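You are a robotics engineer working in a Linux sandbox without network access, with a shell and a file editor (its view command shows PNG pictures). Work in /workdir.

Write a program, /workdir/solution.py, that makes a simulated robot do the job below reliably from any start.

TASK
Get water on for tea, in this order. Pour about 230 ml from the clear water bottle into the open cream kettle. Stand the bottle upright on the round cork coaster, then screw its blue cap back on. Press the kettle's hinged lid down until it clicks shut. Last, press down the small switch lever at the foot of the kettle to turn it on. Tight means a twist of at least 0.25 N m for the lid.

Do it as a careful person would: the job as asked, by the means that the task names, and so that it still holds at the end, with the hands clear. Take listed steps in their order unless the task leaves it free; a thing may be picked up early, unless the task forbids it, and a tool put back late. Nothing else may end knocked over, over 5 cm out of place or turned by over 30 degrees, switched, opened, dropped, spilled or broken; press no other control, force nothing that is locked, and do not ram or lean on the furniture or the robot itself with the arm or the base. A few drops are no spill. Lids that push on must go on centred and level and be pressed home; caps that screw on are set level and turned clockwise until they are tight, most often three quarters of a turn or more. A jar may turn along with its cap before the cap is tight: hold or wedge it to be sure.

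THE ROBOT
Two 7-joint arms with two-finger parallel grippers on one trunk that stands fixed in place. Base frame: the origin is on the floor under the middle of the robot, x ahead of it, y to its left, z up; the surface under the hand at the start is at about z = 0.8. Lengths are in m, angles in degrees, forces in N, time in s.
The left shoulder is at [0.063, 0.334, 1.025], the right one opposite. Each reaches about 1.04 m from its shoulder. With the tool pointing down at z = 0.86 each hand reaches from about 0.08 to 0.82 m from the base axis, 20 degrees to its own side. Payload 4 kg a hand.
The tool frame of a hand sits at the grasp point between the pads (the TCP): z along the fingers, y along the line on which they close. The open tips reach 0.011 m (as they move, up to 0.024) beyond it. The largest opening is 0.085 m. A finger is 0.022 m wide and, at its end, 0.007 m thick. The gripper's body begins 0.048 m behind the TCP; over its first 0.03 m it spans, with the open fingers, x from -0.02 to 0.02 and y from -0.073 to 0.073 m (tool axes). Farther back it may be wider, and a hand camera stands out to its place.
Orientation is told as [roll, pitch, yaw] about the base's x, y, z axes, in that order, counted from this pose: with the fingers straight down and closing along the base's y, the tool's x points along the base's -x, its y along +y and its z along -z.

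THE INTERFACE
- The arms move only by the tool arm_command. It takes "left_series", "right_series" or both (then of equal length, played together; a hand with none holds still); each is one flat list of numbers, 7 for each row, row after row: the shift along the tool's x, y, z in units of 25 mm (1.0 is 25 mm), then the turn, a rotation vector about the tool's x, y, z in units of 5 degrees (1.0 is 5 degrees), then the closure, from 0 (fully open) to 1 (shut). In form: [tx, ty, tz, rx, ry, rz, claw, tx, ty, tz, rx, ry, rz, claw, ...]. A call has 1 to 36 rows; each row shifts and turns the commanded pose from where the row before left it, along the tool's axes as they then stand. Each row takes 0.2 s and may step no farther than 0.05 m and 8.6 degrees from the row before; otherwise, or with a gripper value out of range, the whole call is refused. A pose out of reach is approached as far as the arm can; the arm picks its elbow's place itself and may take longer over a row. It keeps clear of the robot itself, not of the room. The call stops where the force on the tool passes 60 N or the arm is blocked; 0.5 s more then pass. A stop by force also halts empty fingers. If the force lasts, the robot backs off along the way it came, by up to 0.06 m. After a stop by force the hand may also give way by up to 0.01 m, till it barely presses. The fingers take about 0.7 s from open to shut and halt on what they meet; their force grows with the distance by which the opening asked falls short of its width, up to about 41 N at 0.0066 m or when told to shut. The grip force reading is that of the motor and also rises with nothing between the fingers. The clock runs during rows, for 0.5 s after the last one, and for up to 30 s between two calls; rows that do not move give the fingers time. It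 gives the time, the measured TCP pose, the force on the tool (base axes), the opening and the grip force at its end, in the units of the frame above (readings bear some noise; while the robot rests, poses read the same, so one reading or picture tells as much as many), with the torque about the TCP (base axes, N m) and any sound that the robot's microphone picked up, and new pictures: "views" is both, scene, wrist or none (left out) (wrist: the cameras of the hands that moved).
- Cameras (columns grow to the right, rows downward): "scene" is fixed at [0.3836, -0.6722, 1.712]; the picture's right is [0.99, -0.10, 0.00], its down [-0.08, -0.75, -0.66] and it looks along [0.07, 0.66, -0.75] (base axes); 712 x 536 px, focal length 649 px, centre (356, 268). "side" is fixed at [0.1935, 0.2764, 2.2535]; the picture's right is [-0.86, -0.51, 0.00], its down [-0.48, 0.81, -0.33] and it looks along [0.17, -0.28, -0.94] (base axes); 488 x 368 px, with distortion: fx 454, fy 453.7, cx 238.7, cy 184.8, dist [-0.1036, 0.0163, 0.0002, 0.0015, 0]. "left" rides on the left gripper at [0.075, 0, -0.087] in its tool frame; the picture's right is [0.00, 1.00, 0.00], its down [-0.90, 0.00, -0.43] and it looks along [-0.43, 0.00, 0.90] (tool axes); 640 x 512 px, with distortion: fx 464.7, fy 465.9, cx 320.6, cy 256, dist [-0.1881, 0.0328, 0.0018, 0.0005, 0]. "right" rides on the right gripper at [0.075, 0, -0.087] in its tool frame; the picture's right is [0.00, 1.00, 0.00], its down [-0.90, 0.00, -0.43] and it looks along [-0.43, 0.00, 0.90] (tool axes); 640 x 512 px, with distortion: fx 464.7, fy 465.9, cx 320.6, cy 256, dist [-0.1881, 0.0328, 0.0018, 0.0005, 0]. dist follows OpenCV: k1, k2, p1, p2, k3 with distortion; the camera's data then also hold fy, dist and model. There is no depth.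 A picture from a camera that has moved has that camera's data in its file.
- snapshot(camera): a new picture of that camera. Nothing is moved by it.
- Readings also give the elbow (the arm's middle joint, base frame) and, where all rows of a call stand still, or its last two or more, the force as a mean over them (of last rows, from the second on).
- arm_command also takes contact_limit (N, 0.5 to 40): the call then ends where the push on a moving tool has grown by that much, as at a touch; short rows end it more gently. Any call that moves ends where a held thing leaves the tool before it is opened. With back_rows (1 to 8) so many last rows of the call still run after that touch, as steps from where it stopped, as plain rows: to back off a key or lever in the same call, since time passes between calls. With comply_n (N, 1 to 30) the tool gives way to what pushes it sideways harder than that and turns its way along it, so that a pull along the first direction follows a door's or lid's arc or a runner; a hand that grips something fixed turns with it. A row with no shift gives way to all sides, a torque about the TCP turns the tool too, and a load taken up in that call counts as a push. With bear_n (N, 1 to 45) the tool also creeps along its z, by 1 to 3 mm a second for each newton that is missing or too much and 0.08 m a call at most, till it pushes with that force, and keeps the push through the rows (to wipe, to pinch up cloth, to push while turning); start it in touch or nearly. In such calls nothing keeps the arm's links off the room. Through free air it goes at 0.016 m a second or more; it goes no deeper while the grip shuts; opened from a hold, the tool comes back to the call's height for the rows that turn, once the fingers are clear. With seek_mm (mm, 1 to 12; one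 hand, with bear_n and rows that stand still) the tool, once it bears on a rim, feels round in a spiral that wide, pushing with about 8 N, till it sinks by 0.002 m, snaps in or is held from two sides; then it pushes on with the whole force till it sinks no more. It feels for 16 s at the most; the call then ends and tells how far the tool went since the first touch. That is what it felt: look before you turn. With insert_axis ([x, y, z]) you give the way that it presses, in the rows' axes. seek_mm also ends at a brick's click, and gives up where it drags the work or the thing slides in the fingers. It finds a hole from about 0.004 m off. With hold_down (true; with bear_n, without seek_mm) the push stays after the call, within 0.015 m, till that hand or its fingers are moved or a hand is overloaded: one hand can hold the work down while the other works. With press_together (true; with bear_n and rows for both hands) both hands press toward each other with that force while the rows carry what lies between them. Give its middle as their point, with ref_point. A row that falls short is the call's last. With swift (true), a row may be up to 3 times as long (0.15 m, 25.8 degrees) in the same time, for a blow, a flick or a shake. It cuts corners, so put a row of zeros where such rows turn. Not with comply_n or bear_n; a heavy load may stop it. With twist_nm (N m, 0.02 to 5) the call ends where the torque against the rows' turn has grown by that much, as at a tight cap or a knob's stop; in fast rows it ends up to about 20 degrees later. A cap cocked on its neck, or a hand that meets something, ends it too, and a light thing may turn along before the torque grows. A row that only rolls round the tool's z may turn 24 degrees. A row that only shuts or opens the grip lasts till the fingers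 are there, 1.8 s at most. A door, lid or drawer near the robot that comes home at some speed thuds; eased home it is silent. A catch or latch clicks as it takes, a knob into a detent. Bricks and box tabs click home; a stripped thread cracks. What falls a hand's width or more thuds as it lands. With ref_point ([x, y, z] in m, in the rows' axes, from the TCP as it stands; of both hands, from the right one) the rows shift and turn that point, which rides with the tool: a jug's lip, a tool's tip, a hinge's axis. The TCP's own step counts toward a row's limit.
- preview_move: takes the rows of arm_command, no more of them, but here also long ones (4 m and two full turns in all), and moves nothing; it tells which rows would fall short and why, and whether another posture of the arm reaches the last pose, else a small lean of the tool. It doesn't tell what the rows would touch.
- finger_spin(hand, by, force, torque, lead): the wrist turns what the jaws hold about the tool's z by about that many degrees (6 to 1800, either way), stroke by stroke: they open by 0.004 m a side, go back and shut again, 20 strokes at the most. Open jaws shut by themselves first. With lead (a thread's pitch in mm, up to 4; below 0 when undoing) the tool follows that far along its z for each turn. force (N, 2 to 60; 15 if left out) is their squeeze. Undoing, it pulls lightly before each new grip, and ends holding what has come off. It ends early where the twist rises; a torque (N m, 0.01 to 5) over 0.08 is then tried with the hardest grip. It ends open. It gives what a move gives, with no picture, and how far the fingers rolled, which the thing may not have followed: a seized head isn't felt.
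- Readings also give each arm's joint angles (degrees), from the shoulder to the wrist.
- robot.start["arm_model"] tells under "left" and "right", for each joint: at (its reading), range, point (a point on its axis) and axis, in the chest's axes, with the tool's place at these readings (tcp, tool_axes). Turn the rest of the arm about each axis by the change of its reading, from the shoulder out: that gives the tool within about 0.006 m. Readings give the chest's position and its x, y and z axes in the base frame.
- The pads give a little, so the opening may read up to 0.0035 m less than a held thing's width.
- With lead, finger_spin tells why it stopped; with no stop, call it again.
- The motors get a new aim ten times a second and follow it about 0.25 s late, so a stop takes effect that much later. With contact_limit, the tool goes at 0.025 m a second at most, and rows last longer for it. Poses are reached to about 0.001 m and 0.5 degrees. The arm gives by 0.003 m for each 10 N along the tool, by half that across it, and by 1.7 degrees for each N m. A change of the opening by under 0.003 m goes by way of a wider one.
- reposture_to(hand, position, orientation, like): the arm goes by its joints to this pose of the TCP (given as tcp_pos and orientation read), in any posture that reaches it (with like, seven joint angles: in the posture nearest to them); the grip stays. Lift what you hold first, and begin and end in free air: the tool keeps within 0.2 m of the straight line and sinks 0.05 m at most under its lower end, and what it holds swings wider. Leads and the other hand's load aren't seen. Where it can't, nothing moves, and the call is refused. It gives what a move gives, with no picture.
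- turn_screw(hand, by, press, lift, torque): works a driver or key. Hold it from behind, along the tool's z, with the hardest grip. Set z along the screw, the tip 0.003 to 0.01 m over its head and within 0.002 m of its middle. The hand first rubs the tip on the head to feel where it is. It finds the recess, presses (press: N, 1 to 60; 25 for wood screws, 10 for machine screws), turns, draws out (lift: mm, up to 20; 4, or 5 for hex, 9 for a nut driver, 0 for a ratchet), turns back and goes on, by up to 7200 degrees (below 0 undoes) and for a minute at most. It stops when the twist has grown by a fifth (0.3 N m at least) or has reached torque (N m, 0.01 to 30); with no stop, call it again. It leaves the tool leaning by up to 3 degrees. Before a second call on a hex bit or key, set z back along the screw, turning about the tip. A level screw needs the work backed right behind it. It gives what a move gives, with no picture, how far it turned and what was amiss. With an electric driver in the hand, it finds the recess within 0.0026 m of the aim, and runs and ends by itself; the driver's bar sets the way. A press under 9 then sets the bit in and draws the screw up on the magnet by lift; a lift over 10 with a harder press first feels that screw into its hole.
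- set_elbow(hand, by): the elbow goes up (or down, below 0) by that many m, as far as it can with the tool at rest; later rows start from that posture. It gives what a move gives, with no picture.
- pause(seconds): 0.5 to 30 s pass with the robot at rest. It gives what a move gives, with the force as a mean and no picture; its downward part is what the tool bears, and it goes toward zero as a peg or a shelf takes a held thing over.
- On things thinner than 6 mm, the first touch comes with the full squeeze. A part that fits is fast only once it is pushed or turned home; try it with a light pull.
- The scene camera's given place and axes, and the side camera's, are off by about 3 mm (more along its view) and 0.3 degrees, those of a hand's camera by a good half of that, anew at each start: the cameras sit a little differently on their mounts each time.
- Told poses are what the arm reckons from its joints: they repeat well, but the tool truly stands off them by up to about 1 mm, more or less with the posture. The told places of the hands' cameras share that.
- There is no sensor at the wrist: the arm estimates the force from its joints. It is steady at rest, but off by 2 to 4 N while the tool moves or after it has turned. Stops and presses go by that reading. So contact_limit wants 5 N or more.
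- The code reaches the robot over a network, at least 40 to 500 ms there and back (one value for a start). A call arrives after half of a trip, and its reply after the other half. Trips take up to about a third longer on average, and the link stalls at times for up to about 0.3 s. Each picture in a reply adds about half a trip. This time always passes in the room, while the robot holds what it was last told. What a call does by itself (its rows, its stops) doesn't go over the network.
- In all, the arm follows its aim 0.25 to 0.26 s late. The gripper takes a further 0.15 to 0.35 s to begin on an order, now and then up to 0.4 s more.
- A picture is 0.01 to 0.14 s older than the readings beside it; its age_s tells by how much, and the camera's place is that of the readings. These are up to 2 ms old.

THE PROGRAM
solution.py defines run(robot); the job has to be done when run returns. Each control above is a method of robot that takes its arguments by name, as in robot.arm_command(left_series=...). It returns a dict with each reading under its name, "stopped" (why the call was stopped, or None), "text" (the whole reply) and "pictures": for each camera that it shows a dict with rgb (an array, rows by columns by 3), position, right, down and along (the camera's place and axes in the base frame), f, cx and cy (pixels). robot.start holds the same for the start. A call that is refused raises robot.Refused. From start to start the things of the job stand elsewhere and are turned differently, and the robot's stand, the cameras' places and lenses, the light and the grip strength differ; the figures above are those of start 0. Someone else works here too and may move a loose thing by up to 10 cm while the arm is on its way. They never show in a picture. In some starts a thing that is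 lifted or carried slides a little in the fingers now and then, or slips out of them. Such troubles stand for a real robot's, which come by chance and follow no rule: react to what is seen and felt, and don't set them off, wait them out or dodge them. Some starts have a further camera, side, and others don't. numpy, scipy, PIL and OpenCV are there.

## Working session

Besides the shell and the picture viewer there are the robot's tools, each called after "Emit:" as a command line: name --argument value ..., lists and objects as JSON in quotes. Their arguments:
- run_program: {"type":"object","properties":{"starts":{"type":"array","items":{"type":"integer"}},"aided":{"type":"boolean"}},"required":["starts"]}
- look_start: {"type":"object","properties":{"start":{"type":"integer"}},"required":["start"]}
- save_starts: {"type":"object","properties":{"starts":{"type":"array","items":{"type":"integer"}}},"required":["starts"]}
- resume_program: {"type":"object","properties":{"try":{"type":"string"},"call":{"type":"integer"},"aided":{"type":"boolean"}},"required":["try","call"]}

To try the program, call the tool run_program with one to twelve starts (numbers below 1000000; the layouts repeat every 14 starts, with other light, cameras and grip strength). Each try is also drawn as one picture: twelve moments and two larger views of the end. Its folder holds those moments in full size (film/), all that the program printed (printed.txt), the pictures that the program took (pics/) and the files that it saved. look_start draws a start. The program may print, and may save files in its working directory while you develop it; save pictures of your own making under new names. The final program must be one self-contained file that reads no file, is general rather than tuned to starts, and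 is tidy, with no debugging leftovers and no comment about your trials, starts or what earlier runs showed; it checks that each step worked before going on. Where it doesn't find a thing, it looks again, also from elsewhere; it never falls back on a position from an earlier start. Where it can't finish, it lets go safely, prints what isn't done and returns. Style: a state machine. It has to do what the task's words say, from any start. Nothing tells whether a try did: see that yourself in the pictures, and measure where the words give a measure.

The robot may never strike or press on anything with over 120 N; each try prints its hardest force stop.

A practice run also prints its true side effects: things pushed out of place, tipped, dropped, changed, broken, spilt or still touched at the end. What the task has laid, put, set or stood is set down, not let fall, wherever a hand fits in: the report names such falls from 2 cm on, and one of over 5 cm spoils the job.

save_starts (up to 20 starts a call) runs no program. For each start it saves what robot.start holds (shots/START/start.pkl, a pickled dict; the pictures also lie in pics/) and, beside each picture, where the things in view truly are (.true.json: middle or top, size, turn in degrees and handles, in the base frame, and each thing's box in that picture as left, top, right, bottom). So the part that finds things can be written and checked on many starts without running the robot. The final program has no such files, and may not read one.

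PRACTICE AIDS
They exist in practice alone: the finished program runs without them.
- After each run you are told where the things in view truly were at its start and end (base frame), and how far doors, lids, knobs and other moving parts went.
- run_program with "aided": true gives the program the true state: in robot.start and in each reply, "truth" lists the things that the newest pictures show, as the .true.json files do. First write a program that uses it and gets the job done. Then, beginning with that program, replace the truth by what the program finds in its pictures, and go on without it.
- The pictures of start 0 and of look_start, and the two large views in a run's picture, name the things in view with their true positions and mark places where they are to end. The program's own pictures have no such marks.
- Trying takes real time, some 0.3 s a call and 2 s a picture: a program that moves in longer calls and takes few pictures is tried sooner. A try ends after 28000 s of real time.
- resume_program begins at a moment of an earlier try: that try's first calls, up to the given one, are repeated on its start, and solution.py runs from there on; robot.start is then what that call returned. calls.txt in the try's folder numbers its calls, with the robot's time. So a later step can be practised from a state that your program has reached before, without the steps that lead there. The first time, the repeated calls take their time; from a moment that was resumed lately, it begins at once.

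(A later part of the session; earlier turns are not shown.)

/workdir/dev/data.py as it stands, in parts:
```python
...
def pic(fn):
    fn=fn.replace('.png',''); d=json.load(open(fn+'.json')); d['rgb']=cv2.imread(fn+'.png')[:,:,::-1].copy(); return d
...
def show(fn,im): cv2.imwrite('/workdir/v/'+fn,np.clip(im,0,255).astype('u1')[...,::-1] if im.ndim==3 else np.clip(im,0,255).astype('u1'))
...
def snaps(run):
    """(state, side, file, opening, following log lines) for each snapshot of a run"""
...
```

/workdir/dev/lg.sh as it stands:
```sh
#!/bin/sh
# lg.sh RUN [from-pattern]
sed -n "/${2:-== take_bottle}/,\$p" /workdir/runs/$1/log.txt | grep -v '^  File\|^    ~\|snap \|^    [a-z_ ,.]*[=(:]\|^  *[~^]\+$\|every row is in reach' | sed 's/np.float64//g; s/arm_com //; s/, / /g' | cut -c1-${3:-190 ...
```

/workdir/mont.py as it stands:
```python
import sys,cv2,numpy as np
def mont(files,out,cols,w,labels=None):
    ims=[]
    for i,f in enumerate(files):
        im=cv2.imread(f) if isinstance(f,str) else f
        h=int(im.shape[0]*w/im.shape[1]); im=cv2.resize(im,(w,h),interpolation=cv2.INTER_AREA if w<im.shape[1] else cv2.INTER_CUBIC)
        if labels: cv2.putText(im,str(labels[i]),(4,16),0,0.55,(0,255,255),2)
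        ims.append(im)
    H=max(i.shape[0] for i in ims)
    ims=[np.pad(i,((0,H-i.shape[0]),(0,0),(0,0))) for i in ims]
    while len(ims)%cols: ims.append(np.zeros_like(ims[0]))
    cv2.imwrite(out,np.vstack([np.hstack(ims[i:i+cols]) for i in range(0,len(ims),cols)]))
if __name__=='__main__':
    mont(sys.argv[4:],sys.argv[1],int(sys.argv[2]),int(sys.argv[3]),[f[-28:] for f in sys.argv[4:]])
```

Emit:
run_program --starts '[38,39,40,41,42,43,44,45,46,47,48,49]' --aided true

```text
start 38: the program ran to its end; ended at 176 s after 71 calls; force stops 0; side effects: none; picture: runs/021_start38/film.png
truly, at the start (base frame, m): water bottle middle [0.812, 0.177, 0.906], turned 130.0 degrees; kettle middle [0.65, -0.234, 0.914], turned -90.0 degrees; coaster top [0.598, 0.355, 0.806], turned -138.0 degrees; kettle lid middle [0.65, -0.255, 1.072], turned to 82.0 degrees (shut 0.0, open 82.0); kettle switch middle [0.553, -0.258, 0.838], turned to 0.0 degrees (shut 0.0, open 14.0)
truly, at the end (base frame, m): water bottle middle [0.818, 0.177, 0.906], turned 127.0 degrees; kettle middle [0.65, -0.234, 0.914], turned -90.0 degrees; coaster top [0.598, 0.355, 0.806], turned -138.0 degrees; kettle lid middle [0.65, -0.255, 1.072], turned to 81.8 degrees (shut 0.0, open 82.0); kettle switch middle [0.553, -0.258, 0.838], turned to 0.0 degrees (shut 0.0, open 14.0); spray bottle trigger middle [0.72, 0.317, 1.025], turned to -0.0 degrees (shut 0.0, open 20.0)
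truly, parts that move: kettle lid turns from 0 (shut) to 82 (open) degrees: 82 at the start, 81.8 to 82 on the way, 81.8 at the end; kettle switch turns from 0 (shut) to 14 (open) degrees: 0 at the start, 0 to 0 on the way, 0 at the end; spray bottle trigger turns from 0 (shut) to 20 (open) degrees: -0 at the start, -0 to -0 on the way, -0 at the end
fault -1
pour: the lowered water is not to be seen
recover: the bottle did not touch down
recover: the bottle did not touch down
recover: the bottle did not touch down
Not done: pour the water; stand the bottle on the coaster; screw the cap on; shut the lid; switch the kettle on

start 39: the program ran to its end; ended at 288 s after 122 calls; force stops 0; side effects: none; picture: runs/021_start39/film.png
truly, at the start (base frame, m): water bottle middle [0.696, -0.037, 0.906], turned 100.0 degrees; kettle middle [0.55, -0.283, 0.914], turned -90.0 degrees; coaster top [0.444, 0.284, 0.806], turned 66.0 degrees; kettle lid middle [0.551, -0.305, 1.072], turned to 82.0 degrees (shut 0.0, open 82.0); kettle switch middle [0.453, -0.307, 0.838], turned to 0.0 degrees (shut 0.0, open 14.0); spray bottle trigger middle [0.62, 0.267, 1.025], turned to -0.0 degrees (shut 0.0, open 20.0); tumbler middle [0.43, 0.1, 0.846], turned -90.0 degrees; lid middle [0.58, -0.04, 0.907], turned -90.0 degrees; mug middle [0.44, -0.04, 0.847], turned -120.0 degrees; teaspoon middle [0.385, -0.15, 0.807], turned -85.0 degrees; spray bottle middle [0.62, 0.23, 0.935], turned -90.0 degrees
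truly, at the end (base frame, m): water bottle middle [0.696, -0.038, 0.906], turned 100.0 degrees; kettle middle [0.55, -0.283, 0.914], turned -90.0 degrees; coaster top [0.444, 0.284, 0.806], turned 66.0 degrees; kettle lid middle [0.551, -0.305, 1.072], turned to 82.0 degrees (shut 0.0, open 82.0); kettle switch middle [0.453, -0.307, 0.838], turned to 0.0 degrees (shut 0.0, open 14.0); dish cloth middle [0.521, 0.539, 0.801], its own corners [[0.36, 0.692, 0.801], [0.368, 0.389, 0.802], [0.672, 0.392, 0.801], [0.664, 0.694, 0.803]], 100% lying open; first commentary volume middle [0.633, 0.473, 1.602], turned -90.0 degrees; kettle base middle [0.55, -0.252, 0.811], turned -90.0 degrees; hymnal middle [0.613, 0.338, 1.57], turned -90.0 degrees; daily readings book middle [0.618, 0.364, 1.582], turned -90.0 degrees; second commentary volume middle [0.633, 0.437, 1.602], turned -90.0 degrees
truly, parts that move: kettle lid turns from 0 (shut) to 82 (open) degrees: 82 at the start, 82 to 82 on the way, 82 at the end; kettle switch turns from 0 (shut) to 14 (open) degrees: 0 at the start, 0 to 0 on the way, 0 at the end; spray bottle trigger turns from 0 (shut) to 20 (open) degrees: -0 at the start, -0 to -0 on the way, -0 at the end
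fault -1
take_bottle: the water's level is unclear
take_bottle: the water's level is unclear
take_bottle: the water's level is unclear
Not done: pour the water; stand the bottle on the coaster; screw the cap on; shut the lid; switch the kettle on

start 40: the program ran to its end; ended at 341 s after 141 calls; force stops 0; side effects: none; picture: runs/021_start40/film.png
truly, at the start (base frame, m): water bottle middle [0.61, 0.206, 0.906], turned 136.0 degrees; kettle middle [0.55, -0.184, 0.914], turned -90.0 degrees; coaster top [0.43, 0.398, 0.806], turned 17.0 degrees; kettle lid middle [0.551, -0.205, 1.072], turned to 82.0 degrees (shut 0.0, open 82.0); kettle switch middle [0.453, -0.208, 0.838], turned to 0.0 degrees (shut 0.0, open 14.0); spray bottle trigger middle [0.62, 0.367, 1.025], turned to -0.0 degrees (shut 0.0, open 20.0); tumbler middle [0.43, 0.2, 0.846], turned -90.0 degrees; mug middle [0.44, 0.06, 0.847], turned -120.0 degrees; lid middle [0.58, 0.06, 0.907], turned -90.0 degrees; teaspoon middle [0.385, -0.05, 0.807], turned -85.0 degrees
truly, at the end (base frame, m): water bottle middle [0.432, 0.4, 0.912], turned 171.0 degrees; kettle middle [0.55, -0.184, 0.914], turned -90.0 degrees; coaster top [0.43, 0.398, 0.806], turned 17.0 degrees; kettle lid middle [0.551, -0.156, 1.015], turned to -0.0 degrees (shut 0.0, open 82.0); kettle switch middle [0.454, -0.207, 0.828], turned to 14.0 degrees (shut 0.0, open 14.0); lid middle [0.432, 0.4, 1.016], turned 120.0 degrees; spray bottle trigger middle [0.62, 0.367, 1.025], turned to -0.0 degrees (shut 0.0, open 20.0); bookend middle [0.62, 0.378, 1.56], turned -90.0 degrees; spray bottle middle [0.62, 0.33, 0.935], turned -90.0 degrees; coaster middle [0.43, 0.398, 0.803],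 turned 17.0 degrees; dish cloth middle [0.521, 0.639, 0.801], its own corners [[0.36, 0.792, 0.801], [0.368, 0.489, 0.802], [0.672, 0.492, 0.801], [0.664, 0.794, 0.803]], 100% lying open
truly, parts that move: kettle lid turns from 0 (shut) to 82 (open) degrees: 82 at the start, -0 to 82 on the way, -0 at the end; kettle switch turns from 0 (shut) to 14 (open) degrees: 0 at the start, 0 to 14 on the way, 14 at the end; spray bottle trigger turns from 0 (shut) to 20 (open) degrees: -0 at the start, -0 to -0 on the way, -0 at the end; top sideboard drawer slides from 0 (shut) to 308 (open) mm: 0 at the start, 0 to 0 on the way, 0 at the end
fault -1

start 41: the program ran to its end; ended at 331 s after 141 calls; force stops 0; side effects: none; picture: runs/021_start41/film.png
truly, at the start (base frame, m): water bottle middle [0.745, 0.015, 0.906], turned -173.0 degrees; kettle middle [0.6, -0.284, 0.914], turned -90.0 degrees; coaster top [0.499, 0.287, 0.806], turned 32.0 degrees; kettle lid middle [0.6, -0.305, 1.072], turned to 82.0 degrees (shut 0.0, open 82.0); kettle switch middle [0.503, -0.308, 0.838], turned to 0.0 degrees (shut 0.0, open 14.0); spray bottle trigger middle [0.67, 0.267, 1.025], turned to -0.0 degrees (shut 0.0, open 20.0); tumbler middle [0.48, 0.1, 0.846], turned -90.0 degrees; mug middle [0.49, -0.04, 0.847], turned -120.0 degrees; lid middle [0.63, -0.04, 0.907], turned -90.0 degrees; teaspoon middle [0.435, -0.15, 0.807], turned -85.0 degrees
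truly, at the end (base frame, m): water bottle middle [0.501, 0.288, 0.912], turned -144.0 degrees; kettle middle [0.6, -0.284, 0.914], turned -90.0 degrees; coaster top [0.499, 0.287, 0.806], turned 32.0 degrees; kettle lid middle [0.601, -0.256, 1.015], turned to -0.0 degrees (shut 0.0, open 82.0); kettle switch middle [0.504, -0.307, 0.829], turned to 14.0 degrees (shut 0.0, open 14.0); lid middle [0.501, 0.288, 1.016], turned 115.0 degrees; spray bottle trigger middle [0.67, 0.267, 1.025], turned to -0.0 degrees (shut 0.0, open 20.0); dish cloth middle [0.571, 0.539, 0.801], its own corners [[0.41, 0.692, 0.801], [0.418, 0.389, 0.802], [0.722, 0.392, 0.801], [0.714, 0.694, 0.803]], 100% lying open
truly, parts that move: kettle lid turns from 0 (shut) to 82 (open) degrees: 82 at the start, -0 to 82 on the way, -0 at the end; kettle switch turns from 0 (shut) to 14 (open) degrees: 0 at the start, 0 to 14 on the way, 14 at the end; spray bottle trigger turns from 0 (shut) to 20 (open) degrees: -0 at the start, -0 to -0 on the way, -0 at the end; top sideboard drawer slides from 0 (shut) to 308 (open) mm: 0 at the start, 0 to 0 on the way, 0 at the end
fault -1

start 42: the program ran to its end; ended at 606 s after 235 calls; force stops 1, the hardest at 71 N; side effects: none; picture: runs/021_start42/film.png
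truly, at the start (base frame, m): water bottle middle [0.716, -0.034, 0.906], turned 76.0 degrees; kettle middle [0.55, -0.284, 0.914], turned -90.0 degrees; coaster top [0.428, 0.259, 0.806], turned 88.0 degrees; kettle lid middle [0.55, -0.305, 1.072], turned to 82.0 degrees (shut 0.0, open 82.0); kettle switch middle [0.453, -0.308, 0.838], turned to 0.0 degrees (shut 0.0, open 14.0); spray bottle trigger middle [0.62, 0.267, 1.025], turned to -0.0 degrees (shut 0.0, open 20.0); lid middle [0.58, -0.04, 0.907], turned -90.0 degrees; tumbler middle [0.43, 0.1, 0.846], turned -90.0 degrees; mug middle [0.44, -0.04, 0.847], turned -120.0 degrees; teaspoon middle [0.385, -0.15, 0.807], turned -85.0 degrees; tea tin middle [0.58, -0.04, 0.856], turned -90.0 degrees; spray bottle middle [0.62, 0.23, 0.935], turned -90.0 degrees
truly, at the end (base frame, m): water bottle middle [0.431, 0.261, 0.912], turned 119.0 degrees; kettle middle [0.55, -0.284, 0.914], turned -90.0 degrees; coaster top [0.428, 0.26, 0.806], turned 89.0 degrees; kettle lid middle [0.551, -0.256, 1.015], turned to -0.0 degrees (shut 0.0, open 82.0); kettle switch middle [0.454, -0.307, 0.829], turned to 14.0 degrees (shut 0.0, open 14.0); lid middle [0.431, 0.261, 1.016], turned 120.0 degrees; spray bottle trigger middle [0.62, 0.267, 1.025], turned to -0.0 degrees (shut 0.0, open 20.0); dish cloth middle [0.521, 0.539, 0.801], its own corners [[0.36, 0.692, 0.801], [0.368, 0.389, 0.802], [0.672, 0.392, 0.801], [0.664, 0.694, 0.803]], 100% lying open; kettle base middle [0.55, -0.252, 0.811], turned -90.0 degrees
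truly, parts that move: kettle lid turns from 0 (shut) to 82 (open) degrees: 82 at the start, -0 to 82 on the way, -0 at the end; kettle switch turns from 0 (shut) to 14 (open) degrees: 0 at the start, 0 to 14 on the way, 14 at the end; spray bottle trigger turns from 0 (shut) to 20 (open) degrees: -0 at the start, -0 to -0 on the way, -0 at the end; top sideboard drawer slides from 0 (shut) to 308 (open) mm: 0 at the start, 0 to 0 on the way, 0 at the end
fault 0
screw_cap: injected: cocked
take_cap: the left hand was stopped: stopped in row 5 (left hand): the force on the tool passed its limit at 71 N (the readings are from after the stop); the commanded pose is now the measured one

start 43: the program ran to its end; ended at 501 s after 207 calls; force stops 1, the hardest at 63 N; side effects: none; picture: runs/021_start43/film.png
truly, at the start (base frame, m): water bottle middle [0.773, 0.127, 0.906], turned -108.0 degrees; kettle middle [0.65, -0.234, 0.914], turned -90.0 degrees; coaster top [0.476, 0.31, 0.806], turned -93.0 degrees; kettle lid middle [0.65, -0.255, 1.072], turned to 82.0 degrees (shut 0.0, open 82.0); kettle switch middle [0.553, -0.258, 0.838], turned to 0.0 degrees (shut 0.0, open 14.0); teaspoon middle [0.485, -0.1, 0.807], turned -85.0 degrees
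truly, at the end (base frame, m): water bottle middle [0.472, 0.307, 0.912], turned -79.0 degrees; kettle middle [0.65, -0.234, 0.914], turned -90.0 degrees; coaster top [0.475, 0.31, 0.806], turned -93.0 degrees; kettle lid middle [0.651, -0.206, 1.015], turned to -0.0 degrees (shut 0.0, open 82.0); kettle switch middle [0.554, -0.257, 0.829], turned to 14.0 degrees (shut 0.0, open 14.0); lid middle [0.472, 0.307, 1.016], turned 123.0 degrees; spray bottle trigger middle [0.72, 0.316, 1.025], turned to -0.0 degrees (shut 0.0, open 20.0)
truly, parts that move: kettle lid turns from 0 (shut) to 82 (open) degrees: 82 at the start, -0 to 82 on the way, -0 at the end; kettle switch turns from 0 (shut) to 14 (open) degrees: 0 at the start, 0 to 14 on the way, 14 at the end; spray bottle trigger turns from 0 (shut) to 20 (open) degrees: -0 at the start, -0 to -0 on the way, -0 at the end; top sideboard drawer slides from 0 (shut) to 308 (open) mm: 0 at the start, 0 to 0 on the way, 0 at the end; right sideboard door turns from 0 (shut) to 108 (open) degrees: 0 at the start, 0 to 0 on the way, 0 at the end
fault 1
take_cap: the cap has left the fingers
take_cap: the left hand was stopped: stopped in row 5 (left hand): the force on the tool passed its limit at 63 N (the readings are from after the stop); the commanded pose is now the measured one

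start 44: the program ran to its end; ended at 360 s after 170 calls; force stops 0; side effects: none; picture: runs/021_start44/film.png
truly, at the start (base frame, m): water bottle middle [0.669, 0.131, 0.906], turned 5.0 degrees; kettle middle [0.55, -0.234, 0.914], turned -90.0 degrees; coaster top [0.408, 0.293, 0.806], turned -109.0 degrees; kettle lid middle [0.55, -0.255, 1.072], turned to 82.0 degrees (shut 0.0, open 82.0); kettle switch middle [0.453, -0.258, 0.838], turned to 0.0 degrees (shut 0.0, open 14.0); spray bottle trigger middle [0.62, 0.317, 1.025], turned to -0.0 degrees (shut 0.0, open 20.0); teaspoon middle [0.385, -0.1, 0.807], turned -85.0 degrees; lid middle [0.58, 0.01, 0.907], turned -90.0 degrees; mug middle [0.44, 0.01, 0.847], turned -120.0 degrees; bookend middle [0.62, 0.666, 1.56], turned -90.0 degrees
truly, at the end (base frame, m): water bottle middle [0.402, 0.293, 0.912], turned 36.0 degrees; kettle middle [0.55, -0.234, 0.914], turned -90.0 degrees; coaster top [0.408, 0.294, 0.806], turned -109.0 degrees; kettle lid middle [0.551, -0.206, 1.015], turned to -0.0 degrees (shut 0.0, open 82.0); kettle switch middle [0.454, -0.257, 0.829], turned to 14.0 degrees (shut 0.0, open 14.0); lid middle [0.401, 0.293, 1.016], turned 119.0 degrees; spray bottle trigger middle [0.62, 0.317, 1.025], turned to -0.0 degrees (shut 0.0, open 20.0); bookend middle [0.62, 0.666, 1.56], turned -90.0 degrees; hymnal middle [0.613, 0.388, 1.57], turned -90.0 degrees; daily readings book middle [0.618, 0.413, 1.582], turned -90.0 degrees; bookend middle [0.62, 0.328, 1.56], turned -90.0 degrees; dish cloth middle [0.521, 0.589, 0.801], its own corners [[0.36, 0.742, 0.801], [0.368, 0.439, 0.802], [0.672, 0.442, 0.801], [0.664, 0.744, 0.803]], 100%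 lying open; first commentary volume middle [0.633, 0.523, 1.602], turned -90.0 degrees; word studies book middle [0.628, 0.446, 1.595], turned -90.0 degrees; second commentary volume middle [0.633, 0.486, 1.602], turned -90.0 degrees
truly, parts that move: kettle lid turns from 0 (shut) to 82 (open) degrees: 82 at the start, -0 to 82 on the way, -0 at the end; kettle switch turns from 0 (shut) to 14 (open) degrees: 0 at the start, 0 to 14 on the way, 14 at the end; spray bottle trigger turns from 0 (shut) to 20 (open) degrees: -0 at the start, -0 to -0 on the way, -0 at the end; top sideboard drawer slides from 0 (shut) to 308 (open) mm: 0 at the start, 0 to 0 on the way, 0 at the end
fault 2
take_cap: the cap has left the fingers

start 45: the program ran to its end; ended at 158 s after 80 calls; force stops 0; side effects: none; picture: runs/021_start45/film.png
truly, at the start (base frame, m): water bottle middle [0.701, 0.12, 0.906], turned 88.0 degrees; kettle middle [0.65, -0.283, 0.914], turned -90.0 degrees; coaster top [0.525, 0.263, 0.806], turned -25.0 degrees; kettle lid middle [0.651, -0.305, 1.072], turned to 82.0 degrees (shut 0.0, open 82.0); kettle switch middle [0.553, -0.307, 0.838], turned to 0.0 degrees (shut 0.0, open 14.0)
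truly, at the end (base frame, m): water bottle middle [0.701, 0.12, 0.906], turned 88.0 degrees; kettle middle [0.65, -0.283, 0.914], turned -90.0 degrees; coaster top [0.525, 0.263, 0.806], turned -25.0 degrees; kettle lid middle [0.651, -0.305, 1.072], turned to 82.0 degrees (shut 0.0, open 82.0); kettle switch middle [0.553, -0.307, 0.838], turned to 0.0 degrees (shut 0.0, open 14.0); spray bottle trigger middle [0.72, 0.267, 1.025], turned to -0.0 degrees (shut 0.0, open 20.0)
truly, parts that move: kettle lid turns from 0 (shut) to 82 (open) degrees: 82 at the start, 82 to 82 on the way, 82 at the end; kettle switch turns from 0 (shut) to 14 (open) degrees: 0 at the start, 0 to 0 on the way, 0 at the end; spray bottle trigger turns from 0 (shut) to 20 (open) degrees: -0 at the start, -0 to -0 on the way, -0 at the end
survey: the bottle is not to be seen
survey: the bottle is not to be seen
survey: the bottle is not to be seen
Not done: pour the water; stand the bottle on the coaster; screw the cap on; shut the lid; switch the kettle on

start 46: the program ran to its end; ended at 295 s after 142 calls; force stops 0; side effects: none; picture: runs/021_start46/film.png
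truly, at the start (base frame, m): water bottle middle [0.702, 0.113, 0.906], turned -32.0 degrees; kettle middle [0.6, -0.234, 0.914], turned -90.0 degrees; coaster top [0.447, 0.356, 0.806], turned -84.0 degrees; kettle lid middle [0.6, -0.255, 1.072], turned to 82.0 degrees (shut 0.0, open 82.0); kettle switch middle [0.503, -0.258, 0.838], turned to 0.0 degrees (shut 0.0, open 14.0); tumbler middle [0.48, 0.15, 0.846], turned -90.0 degrees; spray bottle trigger middle [0.67, 0.317, 1.025], turned to -0.0 degrees (shut 0.0, open 20.0); mug middle [0.49, 0.01, 0.847], turned -120.0 degrees; teaspoon middle [0.435, -0.1, 0.807], turned -85.0 degrees; lid middle [0.63, 0.01, 0.907], turned -90.0 degrees
truly, at the end (base frame, m): water bottle middle [0.453, 0.359, 0.912], turned 5.0 degrees; kettle middle [0.6, -0.234, 0.914], turned -90.0 degrees; coaster top [0.447, 0.356, 0.806], turned -84.0 degrees; kettle lid middle [0.6, -0.255, 1.072], turned to 82.0 degrees (shut 0.0, open 82.0); kettle switch middle [0.503, -0.258, 0.838], turned to 0.0 degrees (shut 0.0, open 14.0); dish cloth middle [0.571, 0.589, 0.801], its own corners [[0.41, 0.742, 0.801], [0.418, 0.439, 0.802], [0.722, 0.442, 0.801], [0.714, 0.744, 0.803]], 100% lying open
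truly, parts that move: kettle lid turns from 0 (shut) to 82 (open) degrees: 82 at the start, 82 to 82 on the way, 82 at the end; kettle switch turns from 0 (shut) to 14 (open) degrees: 0 at the start, 0 to 0 on the way, 0 at the end; spray bottle trigger turns from 0 (shut) to 20 (open) degrees: -0 at the start, -0 to -0 on the way, -0 at the end; top sideboard drawer slides from 0 (shut) to 308 (open) mm: 0 at the start, 0 to 0 on the way, 0 at the end
fault 4
take_cap: the cap is not to be seen
survey: the coaster is not to be seen
survey: the coaster is not to be seen
survey: the coaster is not to be seen
Not done: screw the cap on; shut the lid; switch the kettle on

start 47: the program ran to its end; ended at 180 s after 80 calls; force stops 0; side effects: none; picture: runs/021_start47/film.png
truly, at the start (base frame, m): water bottle middle [0.802, 0.168, 0.906], turned -47.0 degrees; kettle middle [0.65, -0.184, 0.914], turned -90.0 degrees; coaster top [0.583, 0.396, 0.806], turned 22.0 degrees; kettle lid middle [0.651, -0.205, 1.072], turned to 82.0 degrees (shut 0.0, open 82.0); kettle switch middle [0.553, -0.208, 0.838], turned to 0.0 degrees (shut 0.0, open 14.0); teaspoon middle [0.485, -0.05, 0.807], turned -85.0 degrees
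truly, at the end (base frame, m): water bottle middle [0.802, 0.168, 0.906], turned -47.0 degrees; kettle middle [0.65, -0.184, 0.914], turned -90.0 degrees; coaster top [0.583, 0.396, 0.806], turned 22.0 degrees; kettle lid middle [0.651, -0.205, 1.072], turned to 82.0 degrees (shut 0.0, open 82.0); kettle switch middle [0.553, -0.208, 0.838], turned to 0.0 degrees (shut 0.0, open 14.0)
truly, parts that move: kettle lid turns from 0 (shut) to 82 (open) degrees: 82 at the start, 82 to 82 on the way, 82 at the end; kettle switch turns from 0 (shut) to 14 (open) degrees: 0 at the start, 0 to 0 on the way, 0 at the end; spray bottle trigger turns from 0 (shut) to 20 (open) degrees: -0 at the start, -0 to -0 on the way, -0 at the end
survey: the bottle is not to be seen
survey: the bottle is not to be seen
survey: the bottle is not to be seen
Not done: pour the water; stand the bottle on the coaster; screw the cap on; shut the lid; switch the kettle on

start 48: the program ran to its end; ended at 350 s after 140 calls; force stops 0; side effects: none; picture: runs/021_start48/film.png
truly, at the start (base frame, m): water bottle middle [0.741, 0.116, 0.906], turned -107.0 degrees; kettle middle [0.6, -0.233, 0.914], turned -90.0 degrees; coaster top [0.443, 0.304, 0.806], turned -103.0 degrees; kettle lid middle [0.601, -0.255, 1.072], turned to 82.0 degrees (shut 0.0, open 82.0); kettle switch middle [0.503, -0.257, 0.838], turned to 0.0 degrees (shut 0.0, open 14.0); tumbler middle [0.48, 0.15, 0.846], turned -90.0 degrees; spray bottle trigger middle [0.67, 0.317, 1.025], turned to -0.0 degrees (shut 0.0, open 20.0); mug middle [0.49, 0.01, 0.847], turned -120.0 degrees; teaspoon middle [0.435, -0.1, 0.807], turned -85.0 degrees; lid middle [0.63, 0.01, 0.907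], turned -90.0 degrees
truly, at the end (base frame, m): water bottle middle [0.444, 0.3, 0.912], turned -75.0 degrees; kettle middle [0.6, -0.233, 0.914], turned -90.0 degrees; coaster top [0.443, 0.304, 0.806], turned -103.0 degrees; kettle lid middle [0.601, -0.205, 1.015], turned to -0.0 degrees (shut 0.0, open 82.0); kettle switch middle [0.504, -0.257, 0.828], turned to 14.0 degrees (shut 0.0, open 14.0); lid middle [0.444, 0.3, 1.016], turned 128.0 degrees; dish cloth middle [0.571, 0.589, 0.801], its own corners [[0.41, 0.742, 0.801], [0.418, 0.439, 0.802], [0.722, 0.442, 0.801], [0.714, 0.744, 0.803]], 100% lying open
truly, parts that move: kettle lid turns from 0 (shut) to 82 (open) degrees: 82 at the start, -0 to 82 on the way, -0 at the end; kettle switch turns from 0 (shut) to 14 (open) degrees: 0 at the start, 0 to 14 on the way, 14 at the end; spray bottle trigger turns from 0 (shut) to 20 (open) degrees: -0 at the start, -0 to -0 on the way, -0 at the end; top sideboard drawer slides from 0 (shut) to 308 (open) mm: 0 at the start, 0 to 0 on the way, 0 at the end; right sideboard door turns from 0 (shut) to 108 (open) degrees: 0 at the start, 0 to 0 on the way, 0 at the end
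fault -1

start 49: the program ran to its end; ended at 502 s after 202 calls; force stops 0; side effects: none; picture: runs/021_start49/film.png
truly, at the start (base frame, m): water bottle middle [0.697, -0.008, 0.906], turned -5.0 degrees; kettle middle [0.55, -0.284, 0.914], turned -90.0 degrees; coaster top [0.466, 0.32, 0.806], turned 70.0 degrees; kettle lid middle [0.55, -0.305, 1.072], turned to 82.0 degrees (shut 0.0, open 82.0); kettle switch middle [0.453, -0.308, 0.838], turned to 0.0 degrees (shut 0.0, open 14.0); teaspoon middle [0.385, -0.15, 0.807], turned -85.0 degrees; mug middle [0.44, -0.04, 0.847], turned -120.0 degrees
truly, at the end (base frame, m): water bottle middle [0.468, 0.321, 0.912], turned 35.0 degrees; kettle middle [0.55, -0.284, 0.914], turned -90.0 degrees; coaster top [0.466, 0.32, 0.806], turned 70.0 degrees; kettle lid middle [0.551, -0.256, 1.015], turned to -0.0 degrees (shut 0.0, open 82.0); kettle switch middle [0.454, -0.307, 0.829], turned to 14.0 degrees (shut 0.0, open 14.0); lid middle [0.468, 0.321, 1.016], turned 120.0 degrees; spray bottle trigger middle [0.62, 0.267, 1.025], turned to -0.0 degrees (shut 0.0, open 20.0); dish cloth middle [0.521, 0.539, 0.801], its own corners [[0.36, 0.692, 0.801], [0.368, 0.389, 0.802], [0.672, 0.392, 0.801], [0.664, 0.694, 0.803]], 100% lying open; kettle base middle [0.55, -0.252, 0.811], turned -90.0 degrees; hymnal middle [0.613, 0.338, 1.57], turned -90.0 degrees; daily readings book middle [0.618, 0.363, 1.582], turned -90.0 degrees; second commentary volume middle [0.633, 0.436, 1.602], turned -90.0 degrees
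truly, parts that move: kettle lid turns from 0 (shut) to 82 (open) degrees: 82 at the start, -0 to 82 on the way, -0 at the end; kettle switch turns from 0 (shut) to 14 (open) degrees: 0 at the start, 0 to 14 on the way, 14 at the end; spray bottle trigger turns from 0 (shut) to 20 (open) degrees: -0 at the start, -0 to -0 on the way, -0 at the end; top sideboard drawer slides from 0 (shut) to 308 (open) mm: 0 at the start, 0 to 0 on the way, 0 at the end
fault -1
pour: the held bottle is not to be seen
```

```bash
cd /workdir/dev; for s in 45 47 46 39; do echo "## $s"; grep "search\|^==\|^!!" ../runs/021_start$s/log.txt | cut -c1-130 | grep -v "body\|== start\|== recover" | head -42 | awk '{printf "%s; ", $0} END{print ""}' | sed 's/  */ /g; s/ d \[[^]]*\]//g; s/after call [0-9]* cpu [0-9]* lean [^;]*//g'; done
python3 - <<'E'
from data import *
ims=[]
for s in (45,47,39,38):
    S=snaps(f'021_start{s}')
    ims.append(np.hstack([cv2.resize(pic(S[i]['file'])['rgb'],(480,384),interpolation=cv2.INTER_AREA) for i in (3,4,8,9)]))
show('a.png',np.vstack(ims))
E
```

```text
## 45
== survey ; search coaster_shape [0.5252 0.2648 0.8 ] fit 0.77; search ring_shape [0.6932 0.1252 1.004 ] fit 0.09; !! SETBACK survey the bottle is not to be seen; == survey ; search coaster_shape [0.5252 0.2647 0.8 ] fit 0.78; search ring_shape [0.6925 0.1256 1.004 ] fit 0.09; !! SETBACK survey the bottle is not to be seen; == survey ; search coaster_shape [0.5251 0.2643 0.8 ] fit 0.78; search ring_shape [0.6925 0.1249 1.004 ] fit 0.08; !! SETBACK survey the bottle is not to be seen; == give_up ; 
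## 47
== survey ; search coaster_shape [0.585 0.4005 0.8 ] fit 0.68; search ring_shape [0.7995 0.1731 1.004 ] fit 0.11; !! SETBACK survey the bottle is not to be seen; == survey ; search coaster_shape [0.585 0.4002 0.8 ] fit 0.70; search ring_shape [0.7992 0.1732 1.004 ] fit 0.16; !! SETBACK survey the bottle is not to be seen; == survey ; search coaster_shape [0.5851 0.4002 0.8 ] fit 0.69; search ring_shape [0.7996 0.1727 1.004 ] fit 0.12; !! SETBACK survey the bottle is not to be seen; == give_up ; 
## 46
== survey ; search coaster_shape [0.4457 0.357 0.8 ] fit 0.54; search ring_shape [0.6962 0.1144 1.004 ] fit 0.53; search cap_shape [0.5775 0.223 0.8 ] fit 0.84; == take_bottle ; search ring_shape [0.6981 0.1162 1.001 ] fit 0.68; search ring_shape [0.6994 0.1162 1.001 ] fit 0.63; search ring_shape [0.6987 0.1156 1.001 ] fit 0.81; search water_shape [0.6981 0.1162 0.9405] fit 0.65; search water_shape [0.6994 0.1162 0.9399] fit 0.69; search ring_shape [0.0018 0.0043 0.0654] fit 0.78; search ring_shape [-0.0018 0.0036 0.0628] fit 0.70; == stand_bottle ; search coaster_shape [0.4468 0.3532 0.8 ] fit 0.98; search coaster_shape [0.4468 0.3532 0.8 ] fit 0.98; search coaster_shape [0.4468 0.3527 0.8 ] fit 0.82; search ring_shape [0.4528 0.3573 1.007 ] fit 0.44; search coaster_shape [0.4464 0.3532 0.8 ] fit 0.64; == take_cap ; search cap_shape [0.571 0.1367 0.8 ] fit 0.02; !! SETBACK take_cap the cap is not to be seen; == survey ; search coaster_shape [0.4454 0.3566 0.8 ] fit 0.31; !! SETBACK survey the coaster is not to be seen; == survey ; search coaster_shape [0.4454 0.3569 0.8 ] fit 0.33; !! SETBACK survey the coaster is not to be seen; == survey ; search coaster_shape [0.4454 0.3572 0.8 ] fit 0.33; !! SETBACK survey the coaster is not to be seen; == give_up ; 
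## 39
== survey ; search coaster_shape [0.4442 0.2857 0.8 ] fit 0.71; search ring_shape [ 0.6906 -0.0319 1.004 ] fit 0.21; search cap_shape [0.5315 0.1705 0.8 ] fit 0.81; == take_bottle ; search ring_shape [ 0.6921 -0.0407 1.001 ] fit 0.82; search ring_shape [ 0.6941 -0.0401 1.001 ] fit 0.79; search ring_shape [ 0.6946 -0.0405 1.001 ] fit 0.57; search water_shape [ 0.6921 -0.0407 0.8658] fit 0.59; search water_shape [ 0.6941 -0.0401 0.941 ] fit 0.49; !! SETBACK take_bottle the water's level is unclear; == survey ; search coaster_shape [0.4442 0.2862 0.8 ] fit 0.71; search ring_shape [ 0.691 -0.0319 1.004 ] fit 0.23; search cap_shape [0.5315 0.171 0.8 ] fit 0.78; == take_bottle ; search ring_shape [ 0.6919 -0.04 1.001 ] fit 0.71; search ring_shape [ 0.6927 -0.0402 1.001 ] fit 0.82; search ring_shape [ 0.6939 -0.0402 1.001 ] fit 0.71; search water_shape [ 0.6919 -0.04 0.8665] fit 0.58; search water_shape [ 0.6927 -0.0402 0.8732] fit 0.53; !! SETBACK take_bottle the water's level is unclear; == survey ; search coaster_shape [0.4442 0.2859 0.8 ] fit 0.71; search ring_shape [ 0.6906 -0.033 1.004 ] fit 0.24; search cap_shape [0.531 0.1705 0.8 ] fit 0.78; == take_bottle ; search ring_shape [ 0.691 -0.0398 1.001 ] fit 0.77; search ring_shape [ 0.6932 -0.04 1.001 ] fit 0.79; search ring_shape [ 0.6939 -0.0401 1.001 ] fit 0.69; search water_shape [ 0.691 -0.0398 0.8668] fit 0.56; search water_shape [ 0.6932 -0.04 0.9411] fit 0.46; !! SETBACK take_bottle the water's level is unclear; == give_up ; 
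```

View /workdir/v/a.png

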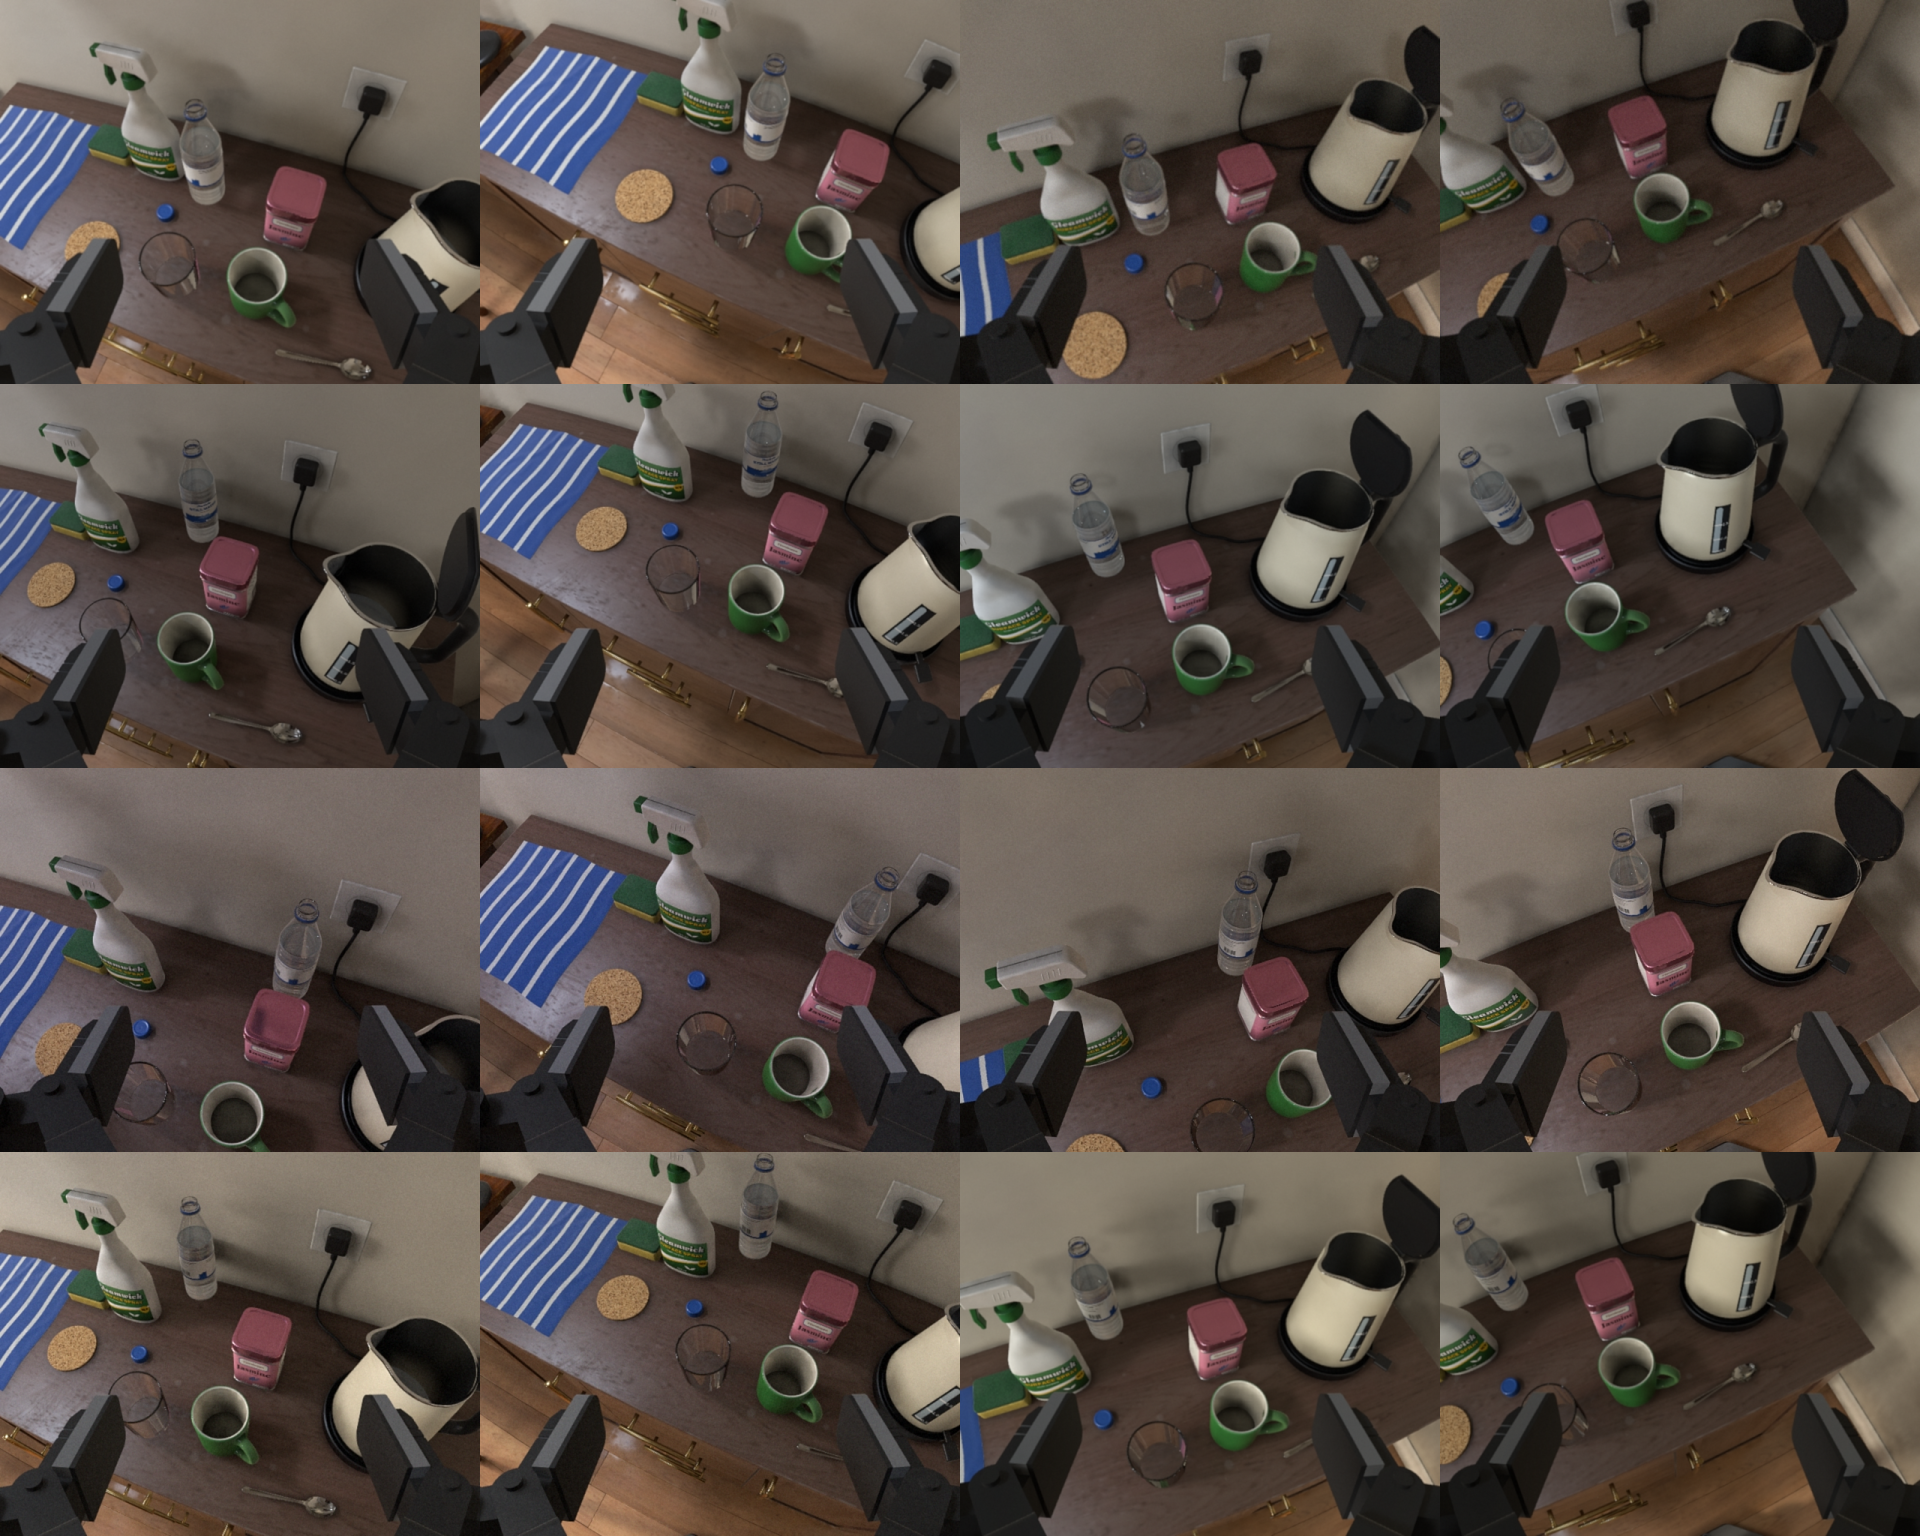

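```bash
cd /workdir/dev; ./lg.sh 021_start38 "== take_bottle" 200 | sed -n 10,60p | cut -c1-200; ./lg.sh 021_start49 "== take_bottle" 200 | grep "search\|!!\|tilt\|TRUTH" | head -24
python3 - <<'E'
from data import *
ims=[]
S=[s for s in snaps('021_start39') if s['state']=='take_bottle'][:3]
S+=[s for s in snaps('021_start38') if s['state']=='pour'][:2]
S+=[s for s in snaps('021_start49') if s['state']=='pour'][:2][-1:]
ims=[pic(s['file'])['rgb'] for s in S]
show('a.png',np.vstack([np.hstack(ims[:3]),np.hstack(ims[3:6])]))
E
```

```text
    search ring_shape [0.8108 0.1772 1.001 ] fit 0.77 d [1.  0.6 0. ]
33 r t 83.7 [0.8103 0.1769 0.9354] w 0.0853 q [39 61 -2 56 -105 -18 97] F [-4.5 -2.5 1.3]  
34 r t 85.7 [0.8102 0.1774 0.9359] w 0.0601 q [39 61 -1 56 -105 -18 96] F [-4.4 -2.9 0.4]  
    search water_shape [0.8094 0.1771 0.9411] fit 0.65 d [ 0.   0.  41.1]
    search water_shape [0.8098 0.1766 0.9417] fit 0.64 d [ 0.   0.  41.7]
35 r t 87.0 [0.8079 0.1769 0.9495] w 0.0601 q [38 60 -3 56 -106 -19 99] F [-3.9 -2.8 -3.6]  
      TRUTH water bottle [0.812 0.177 0.906] -> [0.81 0.177 0.92] 0
    search ring_shape [0.0018 0.0009 0.0621] fit 0.78 d [ 1.8  0.9 -3.9]
    look_at_held_bottle [ 1.775   0.9375 62.1   ]
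37 r t 90.4 [0.6972 0.1352 1.1295] w 0.0601 q [36 35 -14 72 -114 -30 110] F [-3.4 -1.2 -3.5]  
      TRUTH water bottle [0.81 0.177 0.92] -> [0.699 0.135 1.1] 0
    search ring_shape [0.002  0.0008 0.0622] fit 0.77 d [ 2.   0.8 -3.8]
    look_at_held_bottle [ 2.0375  0.75   62.2375]
== pour after call 38 cpu 34 lean 0.0 full 405.1477934209768
    ranked [(-25 20) (-35 28) (-15 11) (-5 2)]
39 r t 94.5 [0.7258 -0.0472 1.1357] w 0.0601 q [45 54 0 33 -120 -88 94] F [-3.1 -1.6 -2.3]  
      TRUTH water bottle [0.699 0.135 1.1] -> [0.727 -0.048 1.107] 0
    search ring_shape [0.0006 0.0014 0.0629] fit 0.82 d [ 0.6  1.4 -3.1]
    look_at_held_bottle [ 0.6125  1.4125 62.9   ]
    search kettle_rim [ 0.6495 -0.2056  0.8   ] fit 0.61 d [-1.5 -4.8  0. ]
41 r t 99.4 [0.6884 -0.1232 1.1021] w 0.0601 q [43 22 14 104 -81 -27 -15] F [-4.1 -1.4 -3.6]  
42 r t 107.3 [0.6925 -0.1179 1.1019] w 0.0601 q [32 24 3 113 -44 -38 -66] F [-2.8 -1.5 -4.8]  
43 r t 108.7 [0.6926 -0.1165 1.1033] w 0.0601 q [32 24 2 113 -41 -39 -70] F [-3.3 -1.1 -4.3]  
44 pause r t 111.3 [0.6926 -0.1165 1.1031] w 0.0601 q [32 24 2 113 -41 -39 -70] F [-3.6 -0.7 -3.3] {'seconds': 2} 
45 pause r t 113.8 [0.6926 -0.1165 1.1031] w 0.0601 q [32 24 2 113 -41 -39 -70] F [-3.8 -0.8 -3.4] {'seconds': 2} 
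46 pause r t 116.4 [0.6926 -0.1165 1.1031] w 0.0601 q [32 24 2 113 -41 -39 -70] F [-3.6 -1.1 -3.7] {'seconds': 2} 
47 pause r t 119.0 [0.6926 -0.1165 1.1032] w 0.0601 q [32 24 2 113 -41 -39 -70] F [-3.6 -1.8 -3.7] {'seconds': 2} 
48 pause r t 121.5 [0.6926 -0.1165 1.1032] w 0.0601 q [32 24 2 113 -41 -39 -70] F [-3.5 -1.5 -3.3] {'seconds': 2} 
49 pause r t 124.1 [0.6926 -0.1165 1.1032] w 0.0601 q [32 24 2 113 -41 -39 -70] F [-3.4 -1.4 -3.2] {'seconds': 2} 
50 pause r t 125.3 [0.6926 -0.1165 1.1031] w 0.0601 q [31 24 2 113 -41 -39 -70] F [-3.3 -1.3 -3.2] {'seconds': 0.6000000000000085} 
    wait tilt 88.47
51 r t 131.2 [0.7261 -0.0482 1.1353] w 0.0601 q [46 54 4 34 -123 -87 95] F [-2.3 -2.1 -2.3]  
52 pause r t 132.8 [0.7264 -0.0484 1.1357] w 0.0601 q [46 54 4 33 -123 -87 95] F [-2.4 -2.1 -1.6] {'seconds': 1.0} 
    wait tilt 0.14
      TRUTH water bottle [0.727 -0.048 1.107] -> [0.73 -0.053 1.107] 9
    search ring_shape [0.0081 0.0052 0.0449] fit 0.47 d [  8.1   5.2 -21.1]
    look_at_held_bottle [ 8.125   5.2375 44.875 ]
    search water_shape [ 0.0429  0.0067 -0.0823] fit 0.40 d [34.8  1.4 11.4]
!! SETBACK pour the lowered water is not to be seen
== recover after call 53 cpu 35 lean 0.0 full 405.1477934209768
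54 repostu l t 134.4 [0.42 0.5398 1.22] w 0.0853 q [-12 -20 11 110 12 40 -11] F [-0.4 -0.4 -3.4]  
55 r t 135.2 [0.7264 -0.0484 1.1356] w 0.0601 q [46 54 4 33 -123 -87 95] F [-2.3 -2.0 -0.7]  
    ranked [(20 14) (30 12) (10 8) (40 8) (50 4)]
56 r t 143.0 [0.8029 0.1747 1.1298] w 0.0596 q [35 52 -18 40 -128 -39 135] F [-5.0 -1.5 -1.9]  
57 r t 146.3 [0.803 0.1751 0.983] w 0.0596 q [40 57 -1 56 -115 -20 107] F [-3.3 -2.6 -2.1]  
58 r t 152.4 [0.8044 0.1752 0.9374] w 0.0596 q [43 60 8 58 -111 -14 96] F [-0.4 1.0 1.1] {'contact_limit': 6} ["stopped in row 26 (right hand): the force on the tool changed by as much as was asked; t
59 r t 153.7 [0.8041 0.1751 0.9374] w 0.0596 q [43 60 8 58 -111 -14 95] F [1.2 -0.4 4.9] {'contact_limit': 6} 
!! SETBACK recover the bottle did not touch down
== recover after call 59 cpu 36 lean 0.0 full 405.1477934209768
60 repostu l t 154.5 [0.4198 0.54 1.22] w 0.0853 q [-12 -20 11 110 12 40 -11] F [-2.8 -1.2 -2.1]  
61 r t 155.9 [0.8047 0.1751 0.9372] w 0.0596 q [44 60 9 58 -110 -13 94] F [0.4 -0.1 8.6] {'contact_limit': 6} 
    search ring_shape [ 0.6957 -0.0077  1.001 ] fit 0.72 d [ 2.4 -0.9  0. ]
    search ring_shape [ 0.6955 -0.0082  1.001 ] fit 0.69 d [-0.2 -0.5  0. ]
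    search ring_shape [ 0.6946 -0.0083  1.001 ] fit 0.71 d [-0.9 -0.1  0. ]
    search water_shape [ 0.6957 -0.0077  0.9413] fit 0.70 d [ 0.   0.  41.3]
    search water_shape [ 0.6955 -0.0082  0.941 ] fit 0.73 d [ 0.  0. 41.]
      TRUTH water bottle [0.697 -0.008 0.906] -> [0.694 -0.008 0.921] 1
    search ring_shape [0.0013 0.0008 0.0665] fit 0.81 d [1.3 0.8 0.5]
      TRUTH water bottle [0.694 -0.008 0.921] -> [0.58 -0.028 1.098] 3
    search ring_shape [ 0.0151 -0.001   0.0463] fit 0.49 d [ 15.1  -1.  -19.7]
      TRUTH water bottle [0.58 -0.028 1.098] -> [0.617 -0.09 1.119] 3
    search ring_shape [-0.0058 -0.0004  0.0635] fit 0.46 d [-5.8 -0.4 -2.5]
    search kettle_rim [ 0.5498 -0.2558  0.8   ] fit 0.71 d [-1.4 -5.5  0. ]
    wait tilt 88.75
    wait tilt 0.10
      TRUTH water bottle [0.617 -0.09 1.119] -> [0.636 -0.106 1.1] 12
    search ring_shape [-0.0024  0.0006  0.0418] fit 0.14 d [ -2.4   0.6 -24.2]
!! SETBACK pour the held bottle is not to be seen
      TRUTH water bottle [0.636 -0.106 1.1] -> [0.718 -0.003 0.906] 0
    search body [ 0.5509 -0.2497  0.8   ] fit 0.71 d [ -59.1 -324.8    0. ]
    search coaster_shape [0.4672 0.3213 0.8   ] fit 0.72 d [-142.8  246.3    0. ]
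    search ring_shape [ 0.7139 -0.0015  1.004 ] fit 0.40 d [103.9 -76.5   0. ]
    search cap_shape [0.5314 0.1726 0.8   ] fit 0.83 d [-78.6  97.6   0. ]
    search ring_shape [ 0.717  -0.0032  1.001 ] fit 0.71 d [ 3.2 -1.7  0. ]
    search ring_shape [ 0.7158 -0.0033  1.001 ] fit 0.73 d [-1.2 -0.1  0. ]
```

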